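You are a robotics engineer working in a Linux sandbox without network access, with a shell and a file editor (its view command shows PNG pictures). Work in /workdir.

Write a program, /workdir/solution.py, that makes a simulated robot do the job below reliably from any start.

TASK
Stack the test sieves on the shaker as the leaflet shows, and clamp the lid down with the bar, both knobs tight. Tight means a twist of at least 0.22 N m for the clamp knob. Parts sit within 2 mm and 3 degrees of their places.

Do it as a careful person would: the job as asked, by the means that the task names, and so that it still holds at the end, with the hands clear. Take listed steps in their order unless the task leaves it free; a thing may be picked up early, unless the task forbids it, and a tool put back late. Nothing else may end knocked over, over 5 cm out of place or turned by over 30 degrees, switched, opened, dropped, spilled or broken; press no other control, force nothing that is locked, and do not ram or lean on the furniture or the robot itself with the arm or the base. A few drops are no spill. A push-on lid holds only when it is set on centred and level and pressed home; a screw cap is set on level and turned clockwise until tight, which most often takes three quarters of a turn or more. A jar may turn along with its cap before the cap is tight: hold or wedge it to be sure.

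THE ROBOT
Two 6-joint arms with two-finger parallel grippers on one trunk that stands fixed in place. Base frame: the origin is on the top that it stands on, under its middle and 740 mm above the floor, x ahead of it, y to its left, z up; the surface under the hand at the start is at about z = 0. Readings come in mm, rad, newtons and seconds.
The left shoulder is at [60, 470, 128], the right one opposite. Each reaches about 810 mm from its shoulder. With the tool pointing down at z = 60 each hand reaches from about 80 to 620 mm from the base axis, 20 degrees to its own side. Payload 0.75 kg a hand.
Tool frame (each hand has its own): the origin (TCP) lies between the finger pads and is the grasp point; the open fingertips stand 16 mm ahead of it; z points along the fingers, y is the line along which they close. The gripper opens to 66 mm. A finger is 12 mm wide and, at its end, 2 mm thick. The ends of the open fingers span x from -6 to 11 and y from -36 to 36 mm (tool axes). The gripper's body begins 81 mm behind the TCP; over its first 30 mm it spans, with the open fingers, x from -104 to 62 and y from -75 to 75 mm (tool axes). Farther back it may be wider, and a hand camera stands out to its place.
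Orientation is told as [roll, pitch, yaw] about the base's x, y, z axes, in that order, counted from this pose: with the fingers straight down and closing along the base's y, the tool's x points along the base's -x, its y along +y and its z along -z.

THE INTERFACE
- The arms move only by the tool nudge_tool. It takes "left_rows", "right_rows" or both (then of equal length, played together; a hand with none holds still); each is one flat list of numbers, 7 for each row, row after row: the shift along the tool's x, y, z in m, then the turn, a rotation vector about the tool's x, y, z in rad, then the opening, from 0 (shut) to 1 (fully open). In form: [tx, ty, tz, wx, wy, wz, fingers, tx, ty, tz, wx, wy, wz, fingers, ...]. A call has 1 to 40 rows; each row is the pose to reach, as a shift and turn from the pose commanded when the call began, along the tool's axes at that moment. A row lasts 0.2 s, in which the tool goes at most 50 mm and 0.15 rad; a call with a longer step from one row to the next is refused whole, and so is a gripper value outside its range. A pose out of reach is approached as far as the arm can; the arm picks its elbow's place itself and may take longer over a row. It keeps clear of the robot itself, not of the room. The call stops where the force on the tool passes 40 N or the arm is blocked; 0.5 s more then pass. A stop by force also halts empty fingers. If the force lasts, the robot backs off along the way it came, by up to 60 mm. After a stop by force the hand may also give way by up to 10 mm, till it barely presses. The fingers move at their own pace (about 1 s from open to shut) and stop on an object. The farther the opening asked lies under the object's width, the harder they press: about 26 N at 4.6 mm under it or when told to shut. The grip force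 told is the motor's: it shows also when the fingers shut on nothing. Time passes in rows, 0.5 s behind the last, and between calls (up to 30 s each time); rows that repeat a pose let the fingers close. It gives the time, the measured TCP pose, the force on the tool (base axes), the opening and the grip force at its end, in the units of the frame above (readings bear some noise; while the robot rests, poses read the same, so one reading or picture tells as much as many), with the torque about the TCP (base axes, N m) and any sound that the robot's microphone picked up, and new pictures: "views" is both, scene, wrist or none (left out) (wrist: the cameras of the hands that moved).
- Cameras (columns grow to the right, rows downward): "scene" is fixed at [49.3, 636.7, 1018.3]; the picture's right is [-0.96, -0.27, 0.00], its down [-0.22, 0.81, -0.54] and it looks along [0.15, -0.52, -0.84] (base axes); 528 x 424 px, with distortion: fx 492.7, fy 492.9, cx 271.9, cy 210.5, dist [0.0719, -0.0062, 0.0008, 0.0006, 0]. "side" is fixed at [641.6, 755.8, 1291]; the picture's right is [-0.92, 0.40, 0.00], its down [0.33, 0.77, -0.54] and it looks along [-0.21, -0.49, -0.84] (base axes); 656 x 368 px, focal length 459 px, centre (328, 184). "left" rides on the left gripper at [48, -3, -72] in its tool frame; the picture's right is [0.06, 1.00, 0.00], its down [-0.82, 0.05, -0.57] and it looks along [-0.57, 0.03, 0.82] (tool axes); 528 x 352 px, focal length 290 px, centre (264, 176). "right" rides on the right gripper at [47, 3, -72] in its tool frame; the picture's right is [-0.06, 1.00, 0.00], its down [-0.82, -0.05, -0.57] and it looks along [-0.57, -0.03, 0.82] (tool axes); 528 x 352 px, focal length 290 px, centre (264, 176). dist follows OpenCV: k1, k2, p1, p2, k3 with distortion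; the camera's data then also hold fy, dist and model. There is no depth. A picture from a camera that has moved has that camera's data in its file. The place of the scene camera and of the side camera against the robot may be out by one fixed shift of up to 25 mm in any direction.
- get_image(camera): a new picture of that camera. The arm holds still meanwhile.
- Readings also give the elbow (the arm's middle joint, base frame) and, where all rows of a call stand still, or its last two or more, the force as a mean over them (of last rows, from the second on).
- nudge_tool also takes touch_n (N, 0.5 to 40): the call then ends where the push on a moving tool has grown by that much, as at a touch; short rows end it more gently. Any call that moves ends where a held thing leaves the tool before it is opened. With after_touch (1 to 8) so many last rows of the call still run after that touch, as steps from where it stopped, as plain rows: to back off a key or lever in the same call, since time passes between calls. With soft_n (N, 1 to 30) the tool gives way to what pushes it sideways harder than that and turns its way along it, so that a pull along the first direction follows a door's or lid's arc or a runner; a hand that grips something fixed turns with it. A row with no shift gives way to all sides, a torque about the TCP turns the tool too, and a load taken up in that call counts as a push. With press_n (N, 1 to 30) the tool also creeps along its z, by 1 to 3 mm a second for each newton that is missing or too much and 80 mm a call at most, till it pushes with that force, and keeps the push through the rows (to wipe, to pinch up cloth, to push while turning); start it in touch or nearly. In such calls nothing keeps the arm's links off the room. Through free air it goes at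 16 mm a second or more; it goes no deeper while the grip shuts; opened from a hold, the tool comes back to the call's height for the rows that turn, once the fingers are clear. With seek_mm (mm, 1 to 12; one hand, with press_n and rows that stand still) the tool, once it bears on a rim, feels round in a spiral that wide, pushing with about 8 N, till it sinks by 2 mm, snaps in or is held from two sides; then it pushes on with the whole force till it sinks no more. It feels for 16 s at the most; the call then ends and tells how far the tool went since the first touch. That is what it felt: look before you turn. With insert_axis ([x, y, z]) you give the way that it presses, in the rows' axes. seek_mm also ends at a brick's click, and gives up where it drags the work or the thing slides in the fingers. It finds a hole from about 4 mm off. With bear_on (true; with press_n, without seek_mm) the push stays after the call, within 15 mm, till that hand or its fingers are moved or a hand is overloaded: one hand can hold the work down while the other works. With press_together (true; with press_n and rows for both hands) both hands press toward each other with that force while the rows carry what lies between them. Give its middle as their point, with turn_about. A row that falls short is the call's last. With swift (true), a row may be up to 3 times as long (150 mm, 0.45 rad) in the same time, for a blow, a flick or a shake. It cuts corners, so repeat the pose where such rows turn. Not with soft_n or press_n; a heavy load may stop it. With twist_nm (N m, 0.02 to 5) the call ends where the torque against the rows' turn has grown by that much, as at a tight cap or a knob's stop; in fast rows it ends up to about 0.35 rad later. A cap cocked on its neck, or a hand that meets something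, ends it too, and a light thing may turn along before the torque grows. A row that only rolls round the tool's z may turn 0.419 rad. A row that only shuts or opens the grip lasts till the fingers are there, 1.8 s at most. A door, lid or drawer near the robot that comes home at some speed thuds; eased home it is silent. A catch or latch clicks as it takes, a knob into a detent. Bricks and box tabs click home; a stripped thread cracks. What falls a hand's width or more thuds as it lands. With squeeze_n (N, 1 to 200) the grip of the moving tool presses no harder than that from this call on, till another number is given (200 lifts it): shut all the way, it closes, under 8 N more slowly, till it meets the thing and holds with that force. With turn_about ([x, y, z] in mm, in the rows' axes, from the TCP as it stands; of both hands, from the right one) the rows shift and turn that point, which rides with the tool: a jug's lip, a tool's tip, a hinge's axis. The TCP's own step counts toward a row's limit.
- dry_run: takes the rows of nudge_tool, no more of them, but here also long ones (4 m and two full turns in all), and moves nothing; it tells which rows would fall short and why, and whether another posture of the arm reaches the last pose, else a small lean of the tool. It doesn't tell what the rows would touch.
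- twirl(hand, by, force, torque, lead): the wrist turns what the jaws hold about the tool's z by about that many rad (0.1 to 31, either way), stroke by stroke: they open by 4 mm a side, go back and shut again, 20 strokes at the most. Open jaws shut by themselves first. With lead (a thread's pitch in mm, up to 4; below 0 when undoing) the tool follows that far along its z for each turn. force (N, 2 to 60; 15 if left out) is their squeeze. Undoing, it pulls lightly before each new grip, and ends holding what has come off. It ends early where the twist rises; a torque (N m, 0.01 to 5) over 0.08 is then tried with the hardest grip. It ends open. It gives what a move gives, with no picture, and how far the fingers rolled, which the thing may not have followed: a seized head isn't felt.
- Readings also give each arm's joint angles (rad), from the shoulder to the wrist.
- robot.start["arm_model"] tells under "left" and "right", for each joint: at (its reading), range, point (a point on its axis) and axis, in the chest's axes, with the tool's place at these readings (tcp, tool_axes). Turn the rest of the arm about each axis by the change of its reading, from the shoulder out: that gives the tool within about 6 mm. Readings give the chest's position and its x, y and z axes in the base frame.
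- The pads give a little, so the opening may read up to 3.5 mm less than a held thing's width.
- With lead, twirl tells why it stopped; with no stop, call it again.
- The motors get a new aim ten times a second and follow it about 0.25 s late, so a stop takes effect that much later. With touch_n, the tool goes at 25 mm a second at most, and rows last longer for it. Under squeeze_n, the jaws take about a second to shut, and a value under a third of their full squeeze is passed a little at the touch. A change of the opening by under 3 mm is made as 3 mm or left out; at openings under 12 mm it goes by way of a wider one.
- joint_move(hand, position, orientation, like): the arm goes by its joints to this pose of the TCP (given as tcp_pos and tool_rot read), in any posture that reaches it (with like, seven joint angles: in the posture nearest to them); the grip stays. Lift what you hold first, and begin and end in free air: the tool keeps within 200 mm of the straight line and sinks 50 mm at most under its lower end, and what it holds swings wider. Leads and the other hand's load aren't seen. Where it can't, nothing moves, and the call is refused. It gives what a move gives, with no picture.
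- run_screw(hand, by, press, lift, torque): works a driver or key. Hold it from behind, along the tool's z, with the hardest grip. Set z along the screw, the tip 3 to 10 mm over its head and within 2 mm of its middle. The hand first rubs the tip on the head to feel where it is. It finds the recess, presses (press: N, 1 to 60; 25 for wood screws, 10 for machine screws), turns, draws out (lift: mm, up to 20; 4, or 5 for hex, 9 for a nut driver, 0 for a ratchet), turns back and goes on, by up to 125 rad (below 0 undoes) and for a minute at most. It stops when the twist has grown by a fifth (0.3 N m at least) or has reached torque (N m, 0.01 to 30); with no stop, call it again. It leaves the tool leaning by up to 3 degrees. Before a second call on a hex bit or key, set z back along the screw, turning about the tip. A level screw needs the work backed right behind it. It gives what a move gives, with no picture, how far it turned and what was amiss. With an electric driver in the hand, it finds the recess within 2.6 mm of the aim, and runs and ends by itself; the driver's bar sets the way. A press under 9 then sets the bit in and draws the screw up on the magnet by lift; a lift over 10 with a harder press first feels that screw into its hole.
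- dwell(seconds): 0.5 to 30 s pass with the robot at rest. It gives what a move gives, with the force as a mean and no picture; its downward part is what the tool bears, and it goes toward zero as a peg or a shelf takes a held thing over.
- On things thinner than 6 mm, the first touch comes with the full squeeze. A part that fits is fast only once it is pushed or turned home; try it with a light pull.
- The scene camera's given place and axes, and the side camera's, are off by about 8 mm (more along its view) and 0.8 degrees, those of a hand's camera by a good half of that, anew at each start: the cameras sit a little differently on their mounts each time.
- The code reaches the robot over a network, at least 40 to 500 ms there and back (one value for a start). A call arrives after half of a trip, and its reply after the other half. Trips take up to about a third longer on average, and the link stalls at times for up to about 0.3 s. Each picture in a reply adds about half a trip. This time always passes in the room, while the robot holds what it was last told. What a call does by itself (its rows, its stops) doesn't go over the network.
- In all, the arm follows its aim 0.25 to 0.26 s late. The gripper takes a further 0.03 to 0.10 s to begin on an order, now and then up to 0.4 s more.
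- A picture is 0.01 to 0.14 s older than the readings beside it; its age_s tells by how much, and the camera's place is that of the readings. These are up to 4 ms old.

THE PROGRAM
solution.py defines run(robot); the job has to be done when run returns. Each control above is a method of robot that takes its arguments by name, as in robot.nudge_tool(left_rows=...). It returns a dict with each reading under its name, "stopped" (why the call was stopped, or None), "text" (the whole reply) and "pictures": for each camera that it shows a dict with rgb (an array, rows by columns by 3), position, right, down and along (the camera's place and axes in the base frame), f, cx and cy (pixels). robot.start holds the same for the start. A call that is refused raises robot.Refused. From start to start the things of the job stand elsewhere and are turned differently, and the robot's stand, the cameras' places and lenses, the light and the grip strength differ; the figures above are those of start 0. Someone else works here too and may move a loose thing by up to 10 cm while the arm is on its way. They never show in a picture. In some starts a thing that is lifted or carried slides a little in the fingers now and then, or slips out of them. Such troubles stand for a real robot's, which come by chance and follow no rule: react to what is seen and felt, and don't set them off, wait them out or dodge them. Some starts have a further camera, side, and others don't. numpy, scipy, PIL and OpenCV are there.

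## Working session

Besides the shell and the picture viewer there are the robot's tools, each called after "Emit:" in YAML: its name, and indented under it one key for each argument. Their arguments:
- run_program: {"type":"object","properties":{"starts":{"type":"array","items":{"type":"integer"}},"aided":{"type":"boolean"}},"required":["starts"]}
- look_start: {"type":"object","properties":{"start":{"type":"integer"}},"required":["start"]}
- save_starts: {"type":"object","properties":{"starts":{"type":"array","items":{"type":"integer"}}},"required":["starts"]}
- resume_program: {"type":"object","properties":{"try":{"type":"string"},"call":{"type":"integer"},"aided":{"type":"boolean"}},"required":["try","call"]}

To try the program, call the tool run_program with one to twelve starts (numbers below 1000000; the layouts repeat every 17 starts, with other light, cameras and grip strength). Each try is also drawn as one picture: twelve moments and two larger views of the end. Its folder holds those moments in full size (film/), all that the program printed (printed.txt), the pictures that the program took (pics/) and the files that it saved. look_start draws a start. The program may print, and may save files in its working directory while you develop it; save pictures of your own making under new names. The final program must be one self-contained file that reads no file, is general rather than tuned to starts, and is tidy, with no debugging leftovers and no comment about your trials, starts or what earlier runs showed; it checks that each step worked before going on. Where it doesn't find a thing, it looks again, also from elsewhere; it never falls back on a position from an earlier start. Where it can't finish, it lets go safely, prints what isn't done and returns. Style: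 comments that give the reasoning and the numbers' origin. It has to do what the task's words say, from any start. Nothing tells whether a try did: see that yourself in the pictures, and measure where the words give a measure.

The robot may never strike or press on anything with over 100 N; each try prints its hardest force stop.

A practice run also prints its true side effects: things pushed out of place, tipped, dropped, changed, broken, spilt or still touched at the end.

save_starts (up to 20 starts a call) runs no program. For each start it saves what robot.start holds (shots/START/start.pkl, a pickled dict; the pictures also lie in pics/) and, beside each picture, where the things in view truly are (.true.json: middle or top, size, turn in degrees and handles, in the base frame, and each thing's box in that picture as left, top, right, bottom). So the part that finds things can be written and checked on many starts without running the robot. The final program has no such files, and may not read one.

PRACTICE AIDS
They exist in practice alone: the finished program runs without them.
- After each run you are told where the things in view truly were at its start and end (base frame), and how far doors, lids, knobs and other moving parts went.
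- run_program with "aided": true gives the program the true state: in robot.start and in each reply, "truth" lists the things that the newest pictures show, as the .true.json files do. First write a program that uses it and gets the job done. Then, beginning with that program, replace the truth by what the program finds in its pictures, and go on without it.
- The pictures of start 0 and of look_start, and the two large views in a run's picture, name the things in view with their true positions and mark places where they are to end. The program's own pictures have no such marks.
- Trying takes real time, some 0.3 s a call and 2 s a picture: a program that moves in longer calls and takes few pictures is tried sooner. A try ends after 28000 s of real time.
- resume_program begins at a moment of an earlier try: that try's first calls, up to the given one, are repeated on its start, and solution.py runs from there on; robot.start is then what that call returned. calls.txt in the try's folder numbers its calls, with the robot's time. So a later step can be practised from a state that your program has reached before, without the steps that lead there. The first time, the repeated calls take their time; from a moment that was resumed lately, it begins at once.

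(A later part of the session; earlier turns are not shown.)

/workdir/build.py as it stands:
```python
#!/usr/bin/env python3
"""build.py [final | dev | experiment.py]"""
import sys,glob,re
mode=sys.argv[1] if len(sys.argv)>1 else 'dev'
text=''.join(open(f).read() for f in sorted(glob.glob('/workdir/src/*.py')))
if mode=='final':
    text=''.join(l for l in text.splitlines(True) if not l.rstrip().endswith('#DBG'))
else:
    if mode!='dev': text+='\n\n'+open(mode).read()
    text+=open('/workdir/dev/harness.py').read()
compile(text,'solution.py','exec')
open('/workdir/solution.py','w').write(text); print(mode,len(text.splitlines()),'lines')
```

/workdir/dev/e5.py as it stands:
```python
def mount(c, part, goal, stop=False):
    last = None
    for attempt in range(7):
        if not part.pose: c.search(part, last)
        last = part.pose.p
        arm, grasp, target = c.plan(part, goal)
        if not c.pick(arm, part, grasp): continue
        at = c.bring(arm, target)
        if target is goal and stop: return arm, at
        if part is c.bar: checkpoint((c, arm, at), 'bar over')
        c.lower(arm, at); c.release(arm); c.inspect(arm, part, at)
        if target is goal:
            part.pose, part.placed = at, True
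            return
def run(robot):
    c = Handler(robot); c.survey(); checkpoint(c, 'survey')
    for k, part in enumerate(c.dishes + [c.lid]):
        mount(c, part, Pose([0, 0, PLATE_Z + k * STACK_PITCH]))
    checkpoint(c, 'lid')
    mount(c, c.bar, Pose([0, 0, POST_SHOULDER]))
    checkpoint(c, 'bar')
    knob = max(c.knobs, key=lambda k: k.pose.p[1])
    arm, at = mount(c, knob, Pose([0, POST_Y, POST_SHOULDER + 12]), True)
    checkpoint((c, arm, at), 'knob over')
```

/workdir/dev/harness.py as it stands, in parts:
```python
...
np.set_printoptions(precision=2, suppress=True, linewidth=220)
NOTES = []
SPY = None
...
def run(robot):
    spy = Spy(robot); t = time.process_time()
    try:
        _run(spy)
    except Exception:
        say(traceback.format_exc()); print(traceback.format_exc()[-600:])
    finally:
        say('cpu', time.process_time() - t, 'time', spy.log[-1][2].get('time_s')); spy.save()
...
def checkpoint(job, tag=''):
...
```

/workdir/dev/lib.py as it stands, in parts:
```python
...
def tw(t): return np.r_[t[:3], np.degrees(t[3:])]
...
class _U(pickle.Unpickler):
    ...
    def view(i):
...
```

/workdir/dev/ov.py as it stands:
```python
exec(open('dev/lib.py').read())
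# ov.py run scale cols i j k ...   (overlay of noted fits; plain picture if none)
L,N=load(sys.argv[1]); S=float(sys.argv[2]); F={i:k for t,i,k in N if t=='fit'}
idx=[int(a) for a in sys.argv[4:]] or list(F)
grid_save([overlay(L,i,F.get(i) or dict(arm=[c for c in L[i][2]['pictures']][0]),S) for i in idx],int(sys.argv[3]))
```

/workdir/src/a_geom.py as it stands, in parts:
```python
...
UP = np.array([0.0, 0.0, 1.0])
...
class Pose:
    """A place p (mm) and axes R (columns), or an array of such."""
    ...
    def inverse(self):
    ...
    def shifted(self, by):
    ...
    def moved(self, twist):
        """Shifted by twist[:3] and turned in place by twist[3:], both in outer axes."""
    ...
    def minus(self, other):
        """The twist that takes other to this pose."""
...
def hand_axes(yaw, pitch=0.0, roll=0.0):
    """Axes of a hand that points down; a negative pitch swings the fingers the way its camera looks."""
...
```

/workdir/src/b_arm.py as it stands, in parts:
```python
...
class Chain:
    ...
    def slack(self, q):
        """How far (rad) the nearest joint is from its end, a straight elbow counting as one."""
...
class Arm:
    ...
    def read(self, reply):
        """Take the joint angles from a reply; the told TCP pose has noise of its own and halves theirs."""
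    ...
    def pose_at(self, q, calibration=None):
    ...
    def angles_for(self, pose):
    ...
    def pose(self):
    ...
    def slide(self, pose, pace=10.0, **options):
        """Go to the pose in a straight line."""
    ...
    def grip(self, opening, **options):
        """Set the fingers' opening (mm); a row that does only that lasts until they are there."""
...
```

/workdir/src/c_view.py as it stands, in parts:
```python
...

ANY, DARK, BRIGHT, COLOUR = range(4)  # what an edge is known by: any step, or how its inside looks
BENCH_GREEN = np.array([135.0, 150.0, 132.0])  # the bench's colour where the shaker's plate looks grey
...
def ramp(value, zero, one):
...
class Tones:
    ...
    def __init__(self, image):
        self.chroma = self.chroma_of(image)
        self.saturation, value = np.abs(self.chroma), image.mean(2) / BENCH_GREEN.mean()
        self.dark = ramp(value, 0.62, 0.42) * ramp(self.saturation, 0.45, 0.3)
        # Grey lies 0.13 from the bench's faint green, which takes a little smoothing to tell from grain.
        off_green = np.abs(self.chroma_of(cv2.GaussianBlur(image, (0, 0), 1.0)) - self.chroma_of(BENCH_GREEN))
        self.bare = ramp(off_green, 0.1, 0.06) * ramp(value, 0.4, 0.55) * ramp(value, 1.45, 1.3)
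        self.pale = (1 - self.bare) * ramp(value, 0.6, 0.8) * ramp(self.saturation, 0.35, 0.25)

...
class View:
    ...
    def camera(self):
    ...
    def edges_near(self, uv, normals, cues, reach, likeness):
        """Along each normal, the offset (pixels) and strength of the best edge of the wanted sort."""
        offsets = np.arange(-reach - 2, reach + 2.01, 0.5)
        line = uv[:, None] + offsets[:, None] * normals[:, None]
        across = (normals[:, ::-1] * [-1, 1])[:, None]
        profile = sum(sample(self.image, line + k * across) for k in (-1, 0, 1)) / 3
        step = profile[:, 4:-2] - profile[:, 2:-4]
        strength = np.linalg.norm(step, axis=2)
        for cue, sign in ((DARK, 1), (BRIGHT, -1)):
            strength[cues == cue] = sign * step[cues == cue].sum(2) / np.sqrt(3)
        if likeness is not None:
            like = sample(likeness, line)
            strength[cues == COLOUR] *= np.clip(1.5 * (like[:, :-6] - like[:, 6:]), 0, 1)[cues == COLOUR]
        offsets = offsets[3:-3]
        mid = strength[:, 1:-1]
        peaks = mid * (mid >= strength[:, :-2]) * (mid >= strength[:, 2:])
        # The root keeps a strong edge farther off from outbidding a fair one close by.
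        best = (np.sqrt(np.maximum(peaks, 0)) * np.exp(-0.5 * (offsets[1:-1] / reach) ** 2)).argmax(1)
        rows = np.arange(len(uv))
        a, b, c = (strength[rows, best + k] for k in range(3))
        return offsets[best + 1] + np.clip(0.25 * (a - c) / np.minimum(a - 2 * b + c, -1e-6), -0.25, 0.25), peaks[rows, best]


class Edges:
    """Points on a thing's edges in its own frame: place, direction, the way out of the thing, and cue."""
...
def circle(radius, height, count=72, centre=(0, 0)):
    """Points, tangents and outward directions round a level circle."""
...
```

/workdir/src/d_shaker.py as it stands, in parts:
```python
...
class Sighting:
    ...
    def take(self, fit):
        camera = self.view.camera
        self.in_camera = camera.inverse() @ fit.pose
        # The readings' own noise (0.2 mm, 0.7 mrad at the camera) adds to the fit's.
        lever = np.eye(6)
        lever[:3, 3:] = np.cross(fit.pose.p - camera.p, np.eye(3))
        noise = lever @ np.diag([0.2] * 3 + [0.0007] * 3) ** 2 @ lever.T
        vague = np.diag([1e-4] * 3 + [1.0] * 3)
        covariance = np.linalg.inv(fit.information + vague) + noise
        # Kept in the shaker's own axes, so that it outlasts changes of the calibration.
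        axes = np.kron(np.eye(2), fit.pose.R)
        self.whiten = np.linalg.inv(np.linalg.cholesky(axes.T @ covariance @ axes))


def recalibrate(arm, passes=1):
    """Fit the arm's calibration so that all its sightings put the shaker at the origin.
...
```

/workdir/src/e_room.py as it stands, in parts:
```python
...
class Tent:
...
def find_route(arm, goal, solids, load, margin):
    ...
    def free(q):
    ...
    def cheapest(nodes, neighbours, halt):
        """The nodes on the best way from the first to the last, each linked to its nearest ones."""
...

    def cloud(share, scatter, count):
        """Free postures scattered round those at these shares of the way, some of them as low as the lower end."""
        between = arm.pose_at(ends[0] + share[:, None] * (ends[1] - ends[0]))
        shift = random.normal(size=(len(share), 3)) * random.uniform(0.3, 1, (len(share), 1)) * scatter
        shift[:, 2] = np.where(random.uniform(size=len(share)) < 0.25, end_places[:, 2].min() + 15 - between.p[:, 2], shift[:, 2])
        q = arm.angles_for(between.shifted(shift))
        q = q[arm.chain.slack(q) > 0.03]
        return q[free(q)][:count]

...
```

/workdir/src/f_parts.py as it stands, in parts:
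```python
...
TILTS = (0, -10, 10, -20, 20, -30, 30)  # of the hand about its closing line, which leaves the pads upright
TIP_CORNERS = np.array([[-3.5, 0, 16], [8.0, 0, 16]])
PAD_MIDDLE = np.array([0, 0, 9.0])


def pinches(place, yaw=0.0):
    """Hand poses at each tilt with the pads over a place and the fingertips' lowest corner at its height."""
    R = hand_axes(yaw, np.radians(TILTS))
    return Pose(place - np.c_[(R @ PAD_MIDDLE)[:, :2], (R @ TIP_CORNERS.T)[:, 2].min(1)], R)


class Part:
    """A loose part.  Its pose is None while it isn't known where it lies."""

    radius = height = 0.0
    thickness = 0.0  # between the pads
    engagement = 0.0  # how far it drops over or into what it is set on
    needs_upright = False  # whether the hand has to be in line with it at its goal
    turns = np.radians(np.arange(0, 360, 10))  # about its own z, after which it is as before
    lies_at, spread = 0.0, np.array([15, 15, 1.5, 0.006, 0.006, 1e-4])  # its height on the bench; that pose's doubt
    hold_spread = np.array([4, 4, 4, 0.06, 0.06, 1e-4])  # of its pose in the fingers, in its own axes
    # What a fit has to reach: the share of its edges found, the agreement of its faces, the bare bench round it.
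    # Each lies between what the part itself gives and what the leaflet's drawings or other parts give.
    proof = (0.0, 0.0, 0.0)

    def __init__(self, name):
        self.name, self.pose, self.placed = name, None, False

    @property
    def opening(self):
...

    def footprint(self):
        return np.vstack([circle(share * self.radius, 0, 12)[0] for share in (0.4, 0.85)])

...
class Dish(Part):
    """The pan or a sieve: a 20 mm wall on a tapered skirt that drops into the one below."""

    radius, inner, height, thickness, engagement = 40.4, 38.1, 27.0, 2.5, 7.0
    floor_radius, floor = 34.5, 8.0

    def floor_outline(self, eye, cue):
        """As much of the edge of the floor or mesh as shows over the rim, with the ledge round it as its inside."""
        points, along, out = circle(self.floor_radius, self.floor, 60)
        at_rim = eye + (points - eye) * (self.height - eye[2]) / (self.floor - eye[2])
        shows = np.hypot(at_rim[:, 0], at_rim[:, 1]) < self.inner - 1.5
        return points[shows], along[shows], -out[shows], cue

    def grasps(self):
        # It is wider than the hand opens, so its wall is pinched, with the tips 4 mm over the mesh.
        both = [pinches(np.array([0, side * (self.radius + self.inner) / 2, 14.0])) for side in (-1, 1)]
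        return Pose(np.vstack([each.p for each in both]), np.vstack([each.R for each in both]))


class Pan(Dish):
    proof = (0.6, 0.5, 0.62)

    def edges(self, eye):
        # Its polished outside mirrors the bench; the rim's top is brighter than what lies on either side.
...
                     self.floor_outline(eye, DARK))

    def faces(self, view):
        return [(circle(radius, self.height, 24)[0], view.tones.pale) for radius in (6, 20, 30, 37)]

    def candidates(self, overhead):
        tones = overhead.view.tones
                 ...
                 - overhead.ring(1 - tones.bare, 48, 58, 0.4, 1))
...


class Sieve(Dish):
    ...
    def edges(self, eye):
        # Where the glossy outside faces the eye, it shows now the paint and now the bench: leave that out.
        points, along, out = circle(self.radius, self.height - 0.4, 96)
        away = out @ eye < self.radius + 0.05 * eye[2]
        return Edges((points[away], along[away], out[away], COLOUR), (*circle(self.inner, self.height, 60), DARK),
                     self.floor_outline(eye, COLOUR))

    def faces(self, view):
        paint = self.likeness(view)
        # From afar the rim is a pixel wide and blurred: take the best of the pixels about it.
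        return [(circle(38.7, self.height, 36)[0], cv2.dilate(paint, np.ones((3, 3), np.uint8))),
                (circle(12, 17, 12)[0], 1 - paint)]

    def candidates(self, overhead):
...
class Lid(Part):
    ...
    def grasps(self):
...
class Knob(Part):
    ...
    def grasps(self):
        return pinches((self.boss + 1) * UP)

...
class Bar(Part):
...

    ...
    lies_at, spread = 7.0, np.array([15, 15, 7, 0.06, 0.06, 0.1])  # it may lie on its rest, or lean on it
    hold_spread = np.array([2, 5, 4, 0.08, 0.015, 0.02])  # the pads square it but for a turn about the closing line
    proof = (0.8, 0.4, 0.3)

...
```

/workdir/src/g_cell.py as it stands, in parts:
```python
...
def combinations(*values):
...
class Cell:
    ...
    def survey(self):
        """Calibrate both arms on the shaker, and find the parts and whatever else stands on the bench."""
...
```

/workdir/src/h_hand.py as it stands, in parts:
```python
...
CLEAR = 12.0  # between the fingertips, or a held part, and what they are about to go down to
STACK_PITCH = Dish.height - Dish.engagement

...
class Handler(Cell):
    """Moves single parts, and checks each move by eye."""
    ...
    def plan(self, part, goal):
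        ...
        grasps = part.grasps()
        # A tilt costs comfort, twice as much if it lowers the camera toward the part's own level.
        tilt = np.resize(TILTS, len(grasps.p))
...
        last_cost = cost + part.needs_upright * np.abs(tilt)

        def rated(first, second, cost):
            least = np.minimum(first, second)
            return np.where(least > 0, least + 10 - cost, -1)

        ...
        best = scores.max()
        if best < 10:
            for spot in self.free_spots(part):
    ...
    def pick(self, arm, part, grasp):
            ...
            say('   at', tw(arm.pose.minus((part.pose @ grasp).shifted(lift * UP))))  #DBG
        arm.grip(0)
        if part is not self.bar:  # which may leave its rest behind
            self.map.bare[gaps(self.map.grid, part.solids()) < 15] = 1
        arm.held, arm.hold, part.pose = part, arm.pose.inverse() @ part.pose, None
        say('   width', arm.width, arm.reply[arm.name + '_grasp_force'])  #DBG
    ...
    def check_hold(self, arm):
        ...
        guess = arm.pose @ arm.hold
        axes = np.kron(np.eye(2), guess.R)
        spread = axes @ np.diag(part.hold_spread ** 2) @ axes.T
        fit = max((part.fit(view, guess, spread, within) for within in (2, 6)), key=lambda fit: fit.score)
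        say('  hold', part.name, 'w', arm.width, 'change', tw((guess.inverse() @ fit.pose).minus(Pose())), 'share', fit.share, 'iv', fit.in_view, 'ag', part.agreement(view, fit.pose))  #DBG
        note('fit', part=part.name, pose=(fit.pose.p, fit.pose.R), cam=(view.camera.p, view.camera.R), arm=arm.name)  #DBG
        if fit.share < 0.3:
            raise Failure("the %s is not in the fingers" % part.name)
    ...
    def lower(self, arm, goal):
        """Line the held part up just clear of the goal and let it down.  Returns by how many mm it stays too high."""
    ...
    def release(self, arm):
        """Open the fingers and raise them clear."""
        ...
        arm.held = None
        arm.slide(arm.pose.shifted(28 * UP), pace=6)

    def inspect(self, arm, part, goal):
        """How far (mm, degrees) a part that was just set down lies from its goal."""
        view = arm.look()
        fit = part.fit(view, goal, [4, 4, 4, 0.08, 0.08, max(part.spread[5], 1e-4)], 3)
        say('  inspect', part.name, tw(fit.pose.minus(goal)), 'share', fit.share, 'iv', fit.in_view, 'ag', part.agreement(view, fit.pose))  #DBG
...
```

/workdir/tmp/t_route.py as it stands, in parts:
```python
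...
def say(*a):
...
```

```bash
cd /workdir; python - <<'E'
def sub(f,a,b,c=1):
    s=open(f).read(); assert a in s,(f,a); open(f,'w').write(s.replace(a,b,c))
f='src/e_room.py'
s=open(f).read()
a=s.index('    def cloud(share, scatter')
s=s[:a]+'''    def cloud(round_these, scatter, count):
        """Free postures scattered round the given ones, some of them nearly as low as the lower end."""
        poses = arm.pose_at(round_these)
        shift = random.normal(size=poses.p.shape) * random.uniform(0.3, 1, (len(poses.p), 1)) * scatter
        low = (end_places[:, 2].min() + 15 - poses.p[:, 2]).clip(-2 * scatter)
        shift[:, 2] = np.where(random.uniform(size=len(low)) < 0.25, low, shift[:, 2])
        q = arm.angles_for(poses.shifted(shift))
        q = q[arm.chain.slack(q) > 0.03]
        return q[free(q)][:count]

    def along(way, count):
        leg, share = random.integers(len(way) - 1, size=count), random.uniform(size=(count, 1))
        return way[leg] * (1 - share) + way[leg + 1] * share

    # The tight places are at the ends, so these get clouds of their own, with the hand turned as it is there.
    way = cheapest(np.vstack([ends[0], cloud(ends[[0] * 400], 100, 50), cloud(ends[[1] * 400], 100, 50),
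                              cloud(along(ends, 900), 170, 180), ends[1]]), 10, 1)
    # Straighten it through ever closer clouds.  Each corner is a halt, which is worth 100 mm of way.
    for scatter in (50, 20):
        if way is not None:
            way = cheapest(np.vstack([way[:-1], cloud(along(way, 120), scatter, 24), goal]), 99, 100)
    say('   route', margin, way is not None and arm.pose_at(way).p.round().astype(int).tolist())  #DBG
    return None if way is None else list(way[1:])
'''
open(f,'w').write(s)
f='src/f_parts.py'
sub(f,'''        # Where the glossy outside faces the eye, it shows now the paint and now the bench: leave that out.
        points, along, out = circle(self.radius, self.height - 0.4, 96)
        away = out @ eye < self.radius + 0.05 * eye[2]
        return Edges((points[away], along[away], out[away], COLOUR), (*circle(self.inner, self.height, 60), DARK),
                     self.floor_outline(eye, COLOUR))
''','''        # Where the glossy outside faces the eye, it shows now the paint and now the bench: leave that out.
        # So too the mesh's edge, for the painted skirt shows through it.
        points, along, out = circle(self.radius, self.height, 96)
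        away = out @ eye < self.radius + 0.05 * eye[2]
        lip = circle(self.inner, self.height, 96)
        behind = eye + (lip[0] - eye) * (self.floor - eye[2]) / (self.height - eye[2])
        over_mesh = np.hypot(behind[:, 0], behind[:, 1]) < self.floor_radius - 1
        over_wall = np.hypot(behind[:, 0], behind[:, 1]) > self.inner + 2
        return Edges((points[away], along[away], out[away], COLOUR),
                     (lip[0][over_mesh], lip[1][over_mesh], -lip[2][over_mesh], COLOUR),
                     (*(each[over_wall][::2] for each in lip), DARK))
''')
sub(f,"40.4, 38.1, 27.0, 2.5, 7.0","40.2, 38.1, 27.0, 2.5, 7.0")
sub(f,"PAD_MIDDLE = np.array([0, 0, 9.0])","PAD_MIDDLE = np.array([2.8, 0, 9.0])  # of the part of the pads that touches")
sub(f,'''def pinches(place, yaw=0.0):
    """Hand poses at each tilt with the pads over a place and the fingertips' lowest corner at its height."""
    R = hand_axes(yaw, np.radians(TILTS))
    return Pose(place - np.c_[(R @ PAD_MIDDLE)[:, :2]''','''def pinches(place, yaw=0.0, touch=PAD_MIDDLE):
    """Hand poses at each tilt with a point of the pads over a place and the fingertips' lowest corner at its height."""
    R = hand_axes(yaw, np.radians(TILTS))
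    return Pose(place - np.c_[(R @ touch)[:, :2]''')
sub(f,"return pinches((self.boss + 1) * UP)","return pinches((self.boss + 1) * UP, touch=PAD_MIDDLE * UP)  # on the wrist's axis, to be turned by it")
sub(f,'''    hold_spread = np.array([4, 4, 4, 0.06, 0.06, 1e-4])  # of its pose in the fingers, in its own axes
''','')
sub(f,'''    hold_spread = np.array([2, 5, 4, 0.08, 0.015, 0.02])  # the pads square it but for a turn about the closing line
''','')
sub(f,'''        both = [pinches(np.array([0, side * (self.radius + self.inner) / 2, 14.0])) for side in (-1, 1)]
''','''        both = [pinches(np.array([0, side * self.pinch_radius, 14.0])) for side in (-1, 1)]
''')
sub(f,'''    floor_radius, floor = 34.5, 8.0
''','''    floor_radius, floor = 34.5, 8.0
    pinch_radius = 38.6  # a little inside the wall's middle, for the inner pad bridges its curve
    best_tilt = 20  # with the camera raised by this, the whole rim is in the picture
''')
sub(f,'''    needs_upright = False  # whether the hand has to be in line with it at its goal
''','''    best_tilt, needs_upright = 0, False  # of the hand; whether it has to be in line with the part at its goal
''')
sub(f,'''    def footprint(self):
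        return np.vstack([circle(share''','''    def pinched(self, hold):
        """Where the closing pads push it, from this pose in the tool's frame."""
        return hold.shifted([0, -hold(np.array([[0, 0, self.height - 5]]))[0, 1], 0])

    def footprint(self):
        return np.vstack([circle(share''')
sub(f,'''

class Pan(Dish):''','''
    def pinched(self, hold):
        x, y, _ = hold(np.array([[0, 0, self.height - 6]]))[0]
        return hold.shifted([PAD_MIDDLE[0] - x, np.sign(y) * self.pinch_radius - y, 0])


class Pan(Dish):''')
f='src/h_hand.py'
sub(f,'''        # A tilt costs comfort, twice as much if it lowers the camera toward the part's own level.
        tilt = np.resize(TILTS, len(grasps.p))
        cost = np.abs(tilt) * np.where(tilt < 0, 0.3, 0.2)
''','''        # Any tilt but the part's best costs comfort, the more if it lowers the camera toward the part's own level.
        tilt = np.resize(TILTS, len(grasps.p))
        cost = 0.2 * np.abs(tilt - part.best_tilt) + 0.1 * np.maximum(-tilt, 0)
''')
sub(f,"np.where(least > 0, least + 10 - cost, -1)","np.where(least > 0, least + 14 - cost, -1)")
sub(f,"if best < 10:","if best < 14:")
sub(f,"arm.held, arm.hold, part.pose = part, arm.pose.inverse() @ part.pose, None","arm.held, arm.hold, part.pose = part, part.pinched(hand.inverse() @ part.pose), None")
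sub(f,"        arm.grip(0)\n","        hand = arm.pose\n        arm.grip(0)\n")
s=open(f).read()
a=s.index("        axes = np.kron(np.eye(2), guess.R)"); b=s.index("        say('  hold'")
s=s[:a]+'''        lever = np.eye(6)
        lever[:3, 3:] = np.cross(guess.p - arm.pose(PAD_MIDDLE[None])[0], np.eye(3))
        lever = lever @ np.kron(np.eye(2), arm.pose.R)
        fit = part.fit(view, guess, lever @ np.diag(HELD_FAST ** 2) @ lever.T, 2.5)
        # It may have slid along the pads or swung between them: try that from several starts.
        slid = max((part.fit(view, guess, lever @ np.diag(HELD_SLID ** 2) @ lever.T, 5, guess.moved(lever @ [x, 0, z, 0, swing, 0]))
                    for x, z, swing in zip(*combinations((-4, 0, 4), (0, 6), (-0.15, 0, 0.15)))), key=lambda fit: fit.score)
        say('   fast', fit.score, 'slid', slid.score, tw(np.linalg.solve(lever, slid.pose.minus(guess))))  #DBG
        if slid.score > 1.25 * fit.score:
            fit = slid
'''+s[b:]
s=s.replace("tw((guess.inverse() @ fit.pose).minus(Pose()))","tw(np.linalg.solve(lever, fit.pose.minus(guess)))")
s=s.replace('''STACK_PITCH =''','''# How unsure a held part's pose is, as shifts and turns about the pads in tool axes: the pads
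# fix y and the turn about x; the rest changes much only if the part slides.
HELD_FAST = np.array([0.6, 0.5, 1.0, 0.008, 0.015, 0.02])
HELD_SLID = np.array([5.0, 0.5, 6.0, 0.01, 0.2, 0.03])
STACK_PITCH =''')
s=s.replace("arm.slide(arm.pose.shifted(28 * UP), pace=6)","arm.slide(arm.pose.shifted(35 * UP), pace=6)")
s=s.replace("fit = part.fit(view, goal, [4, 4, 4, 0.08, 0.08, max(part.spread[5], 1e-4)], 3)","""starts = [goal] + [goal.moved(np.r_[2 * out[:2], 3, 0.1 * along]) for _, along, out in zip(*circle(1, 0, 6))]
        fit = max((part.fit(view, goal, [4, 4, 4, 0.08, 0.08, part.spread[5]], 2.5, start) for start in starts), key=lambda fit: fit.score)""")
s=s.replace("cam=(view.camera.p, view.camera.R), arm=arm.name)  #DBG\n        if fit.share","cam=(view.camera.p, view.camera.R), arm=arm.name, guess=(guess.p, guess.R), kind='hold')  #DBG\n        if fit.share")
s=s.replace("cam=(view.camera.p, view.camera.R), arm=arm.name)  #DBG\n        return fit","cam=(view.camera.p, view.camera.R), arm=arm.name, guess=(goal.p, goal.R), kind='inspect')  #DBG\n        return fit")
open(f,'w').write(s)
E
python tmp/t_route.py | cut -c1-180 | sed 's/\.0//g' | head -24; grep -n "^\[91\]" runs/014_start6/say.txt | head;  grep -n "^\[87\]" runs/014_start0/say.txt | head -5; python dev/ov.py 014_start6 0.9 3 87 91 104
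```

```text
pan right 20 [ 0.  0. 42.]
   route 18 [[-62, 36, 160], [-54, 115, 215], [-29, 455, 328]]
   route 18 [[-60, -247, 74], [-138, -197, 89], [-113, -55, 99], [-64, 22, 113], [-29, 26, 91]]
      0.5s
purple sieve left 20 [ 0.  0. 62.]
   route 18 [[-29, 26, 100], [-66, 25, 122], [-51, -100, 246], [-27, -488, 328]]
   route 18 [[-182, 228, 73], [-77, -11, 143], [-24, -31, 111]]
      0.5s
yellow sieve right 20 [ 0.  0. 82.]
   route 18 [[-24, -31, 120], [-33, -18, 217], [35, 34, 226], [-29, 455, 328]]
   route 18 [[-203, -326, 73], [-109, -135, 88], [-72, 3, 186], [-29, 26, 131]]
      0.6s
blue sieve left 20 [  0.   0. 102.]
   route 18 [[-29, 26, 140], [-46, 16, 176], [-42, -87, 279], [-27, -488, 328]]
   route 18 [[138, 431, 73], [145, 103, 136], [27, -22, 185], [-1, -26, 169], [-24, -31, 151]]
      0.7s
red sieve right 20 [  0.   0. 122.]
   route 18 [[-24, -31, 160], [22, 33, 245], [-29, 455, 328]]
   route 18 [[-175, -78, 73], [-133, -4, 168], [-60, -36, 209], [-19, -34, 171]]
      0.6s
green sieve left 20 [  0.   0. 142.]
   route 18 [[-19, -34, 180], [-73, -105, 291], [-27, -488, 328]]
   route 18 [[-34, 351, 73], [-72, 272, 88], [-120, -11, 103], [-52, 12, 203], [39, -1, 191]]
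      0.7s
119:[91]       pan [  -2.06 -212.03    0.6 ] lean 0.12 share 0.72 iv 0.6 ag 0.48 br 1.0 
120:[91]   pick pan None None
112:[87]       pan [ -93.15 -224.9     0.13] lean 0.01 share 0.02 iv 0.67 ag 0.0 br 0.88 
113:[87]       pan [-113.13 -203.24   -3.1 ] lean 0.1 share 0.04 iv 0.49 ag 0.18 br 1.0 new
114:[87]   pick pan None None
```

View /workdir/tmp/a.png

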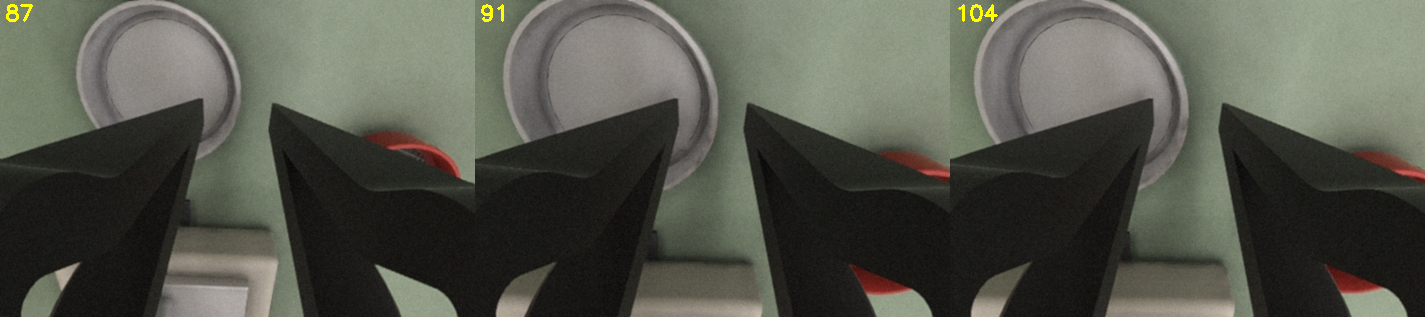

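```bash
cd /workdir; python - <<'E'
def sub(f,a,b,c=1):
    s=open(f).read(); assert a in s,(f,a); open(f,'w').write(s.replace(a,b,c))
f='src/f_parts.py'
sub(f,'''        # Its polished outside mirrors the bench; the rim's top is brighter than what lies on either side.
        return Edges((*circle(self.radius, self.height - 0.4, 96), BRIGHT), (*circle(self.inner, self.height, 60), DARK),
                     self.floor_outline(eye, DARK))''','''        # Its polished outside mirrors the bench, so only the rim and the floor show.
        return Edges((*circle(self.radius, self.height, 96), ANY), (*circle(self.inner, self.height, 60), ANY),
                     self.floor_outline(eye, ANY))''')
f='src/c_view.py'
sub(f,"ANY, DARK, BRIGHT, COLOUR = range(4)","ANY, DARK, COLOUR = range(3)")
sub(f,'''        for cue, sign in ((DARK, 1), (BRIGHT, -1)):
            strength[cues == cue] = sign * step[cues == cue].sum(2) / np.sqrt(3)
''','''        strength[cues == DARK] = step[cues == DARK].sum(2) / np.sqrt(3)
''')
sub(f,"ramp(value, 0.6, 0.8)","ramp(value, 0.48, 0.68)")
f='dev/harness.py'
sub(f,"print(traceback.format_exc()[-600:])","print(traceback.format_exc().splitlines()[-1])\n        if JOB: checkpoint(JOB[0], 'failure')")
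sub(f,"NOTES = []","NOTES = []; JOB = []")
sub('dev/e5.py',"c = Handler(robot); c.survey()","c = Handler(robot); JOB.append(c); c.survey()")
sub('dev/e5.py',"c.lower(arm, at); c.release(arm); c.inspect(arm, part, at)","c.lower(arm, at); c.release(arm); fit = c.inspect(arm, part, at)\n        part.pose = fit.pose")
E
./build.py dev/e5.py
```

```text
dev/e5.py 1685 lines
```

Emit:
run_program:
  starts: [0,6,2,9]
  aided: true

```text
start 0: the program ran to its end; ended at 768 s after 311 calls; force stops 0; side effects: sv knob1 is still touched; picture: runs/015_start0/film.png
truly, at the start (base frame, mm): sieve pan middle [235.0, -206.0, 14.0], turned 29.0 degrees; test sieve middle [119.0, 222.0, 14.0], turned -82.0 degrees; test sieve middle [91.0, -292.0, 14.0], turned -44.0 degrees; test sieve middle [502.0, 436.0, 14.0], turned 64.0 degrees; test sieve middle [120.0, -78.0, 14.0], turned 91.0 degrees; test sieve middle [331.0, 388.0, 14.0], turned 166.0 degrees; test sieve middle [486.0, -55.0, 14.0], turned -175.0 degrees; sieve lid middle [444.0, -384.0, 13.0], turned -140.0 degrees; clamp bar middle [428.0, -215.0, 20.0], turned -105.0 degrees; clamp knob middle [460.0, 38.0, 10.0], turned 22.0 degrees; clamp knob middle [288.0, 201.0, 10.0], turned -38.0 degrees; bar rest middle [428.0, -215.0, 7.0], turned -105.0 degrees
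truly, at the end (base frame, mm): sieve pan middle [328.0, 21.0, 56.0], turned -161.0 degrees; test sieve middle [328.0, 20.0, 76.0], turned 107.0 degrees; test sieve middle [328.0, 20.0, 96.0], turned 116.0 degrees; test sieve middle [329.0, 21.0, 116.0], turned 133.0 degrees; test sieve middle [329.0, 20.0, 136.0], turned 60.0 degrees; test sieve middle [328.0, 21.0, 156.0], turned -114.0 degrees; test sieve middle [328.0, 21.0, 176.0], turned 158.0 degrees; sieve lid middle [328.0, 21.0, 195.0], turned 180.0 degrees; clamp bar middle [329.0, 21.0, 214.0], turned 90.0 degrees; clamp knob middle [460.0, 38.0, 10.0], turned 22.0 degrees; clamp knob middle [327.0, 98.0, 248.0], turned 152.0 degrees; leaflet middle [662.0, 28.0, 133.0], turned -93.0 degrees; bar rest middle [428.0, -215.0, 7.0], turned -105.0 degrees

start 6: the program ran to its end; ended at 473 s after 183 calls; force stops 0; side effects: sv blue is still touched; picture: runs/015_start6/film.png
truly, at the start (base frame, mm): sieve pan middle [326.0, -92.0, 14.0], turned -7.0 degrees; test sieve middle [121.0, 187.0, 14.0], turned -135.0 degrees; test sieve middle [283.0, -346.0, 14.0], turned -19.0 degrees; test sieve middle [469.0, 453.0, 14.0], turned -65.0 degrees; test sieve middle [190.0, -34.0, 14.0], turned 72.0 degrees; test sieve middle [268.0, 366.0, 14.0], turned 76.0 degrees; test sieve middle [482.0, 36.0, 14.0], turned -11.0 degrees; sieve lid middle [319.0, -211.0, 13.0], turned -81.0 degrees; clamp bar middle [519.0, -221.0, 9.0], turned -42.0 degrees; clamp knob middle [457.0, 554.0, 10.0], turned 4.0 degrees; clamp knob middle [169.0, 318.0, 10.0], turned 83.0 degrees; bar rest middle [478.0, -172.0, 7.0], turned -99.0 degrees
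truly, at the end (base frame, mm): sieve pan middle [328.0, 119.0, 56.0], turned 44.0 degrees; test sieve middle [328.0, 119.0, 76.0], turned 14.0 degrees; test sieve middle [327.0, 119.0, 96.0], turned 171.0 degrees; test sieve middle [330.0, 120.0, 133.0], turned -177.0 degrees; test sieve middle [190.0, -34.0, 14.0], turned 72.0 degrees; test sieve middle [268.0, 366.0, 14.0], turned 76.0 degrees; test sieve middle [482.0, 36.0, 14.0], turned -11.0 degrees; sieve lid middle [319.0, -211.0, 13.0], turned -81.0 degrees; clamp bar middle [519.0, -221.0, 9.0], turned -42.0 degrees; clamp knob middle [457.0, 554.0, 10.0], turned 4.0 degrees; clamp knob middle [169.0, 318.0, 10.0], turned 83.0 degrees; leaflet middle [646.0, 122.0, 133.0], turned -91.0 degrees; bar rest middle [478.0, -172.0, 7.0], turned -99.0 degrees; sealed pellet jar middle [638.0, -540.0, 63.0], turned -84.0 degrees; sealed pellet jar middle [658.0, -440.0, 63.0], turned -85.0 degrees
<run_path>.Failure: the blue sieve is not in the fingers

start 2: the program ran to its end; ended at 738 s after 296 calls; force stops 0; side effects: none; picture: runs/015_start2/film.png
truly, at the start (base frame, mm): sieve pan middle [449.0, 21.0, 14.0], turned 161.0 degrees; test sieve middle [302.0, 280.0, 14.0], turned 101.0 degrees; test sieve middle [180.0, -358.0, 14.0], turned -108.0 degrees; test sieve middle [458.0, 208.0, 14.0], turned 101.0 degrees; test sieve middle [152.0, -218.0, 14.0], turned -154.0 degrees; test sieve middle [195.0, 87.0, 14.0], turned 102.0 degrees; test sieve middle [104.0, 293.0, 14.0], turned -173.0 degrees; sieve lid middle [120.0, -30.0, 13.0], turned -156.0 degrees; clamp bar middle [344.0, -368.0, 6.0], turned -72.0 degrees; clamp knob middle [211.0, 391.0, 10.0],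 turned 74.0 degrees; clamp knob middle [420.0, 433.0, 10.0], turned -52.0 degrees; bar rest middle [463.0, -230.0, 7.0], turned -90.0 degrees; leaflet middle [645.0, -76.0, 133.0], turned -83.0 degrees
truly, at the end (base frame, mm): sieve pan middle [328.0, 20.0, 56.0], turned -111.0 degrees; test sieve middle [328.0, 20.0, 76.0], turned -29.0 degrees; test sieve middle [328.0, 20.0, 96.0], turned 41.0 degrees; test sieve middle [328.0, 21.0, 116.0], turned -170.0 degrees; test sieve middle [328.0, 23.0, 140.0], turned 26.0 degrees; test sieve middle [328.0, 21.0, 159.0], turned 170.0 degrees; test sieve middle [328.0, 20.0, 179.0], turned -3.0 degrees; sieve lid middle [328.0, 20.0, 203.0], turned 134.0 degrees; clamp bar middle [344.0, -368.0, 6.0], turned -72.0 degrees; clamp knob middle [211.0, 391.0, 10.0], turned 74.0 degrees; clamp knob middle [420.0, 433.0, 10.0], turned -52.0 degrees; leaflet middle [645.0, -76.0, 133.0], turned -83.0 degrees; bar rest middle [463.0, -230.0, 7.0], turned -90.0 degrees
<run_path>.Failure: the bar is not in the fingers

start 9: the program ran to its end; ended at 346 s after 124 calls; force stops 0; side effects: none; picture: runs/015_start9/film.png
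truly, at the start (base frame, mm): sieve pan middle [111.0, -131.0, 14.0], turned 160.0 degrees; test sieve middle [444.0, 339.0, 14.0], turned -88.0 degrees; test sieve middle [249.0, -114.0, 14.0], turned -22.0 degrees; test sieve middle [372.0, 461.0, 14.0], turned 77.0 degrees; test sieve middle [291.0, -238.0, 14.0], turned 160.0 degrees; test sieve middle [224.0, 482.0, 14.0], turned 20.0 degrees; test sieve middle [164.0, 75.0, 14.0], turned 18.0 degrees; sieve lid middle [577.0, -166.0, 13.0], turned 94.0 degrees; clamp bar middle [442.0, -286.0, 14.0], turned 87.0 degrees; clamp knob middle [504.0, 481.0, 10.0], turned -145.0 degrees; clamp knob middle [445.0, 127.0, 10.0], turned 116.0 degrees; bar rest middle [452.0, -168.0, 7.0], turned -96.0 degrees
truly, at the end (base frame, mm): sieve pan middle [328.0, 119.0, 56.0], turned 59.0 degrees; test sieve middle [440.0, 341.0, 14.0], turned -88.0 degrees; test sieve middle [249.0, -114.0, 14.0], turned -22.0 degrees; test sieve middle [372.0, 461.0, 14.0], turned 77.0 degrees; test sieve middle [291.0, -238.0, 14.0], turned 160.0 degrees; test sieve middle [224.0, 482.0, 14.0], turned 20.0 degrees; test sieve middle [164.0, 75.0, 14.0], turned 18.0 degrees; sieve lid middle [577.0, -166.0, 13.0], turned 94.0 degrees; clamp bar middle [442.0, -286.0, 14.0], turned 87.0 degrees; clamp knob middle [504.0, 481.0, 10.0], turned -145.0 degrees; clamp knob middle [445.0, 127.0, 10.0], turned 116.0 degrees; leaflet middle [669.0, 130.0, 133.0], turned -89.0 degrees; sealed pellet jar middle [638.0, -540.0, 63.0], turned -84.0 degrees; sealed pellet jar middle [658.0, -440.0, 63.0], turned -85.0 degrees
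<run_path>.Failure: the purple sieve was not lifted: stopped in row 8 (left hand): the held thing left the tool; the commanded pose is now the measured one
```

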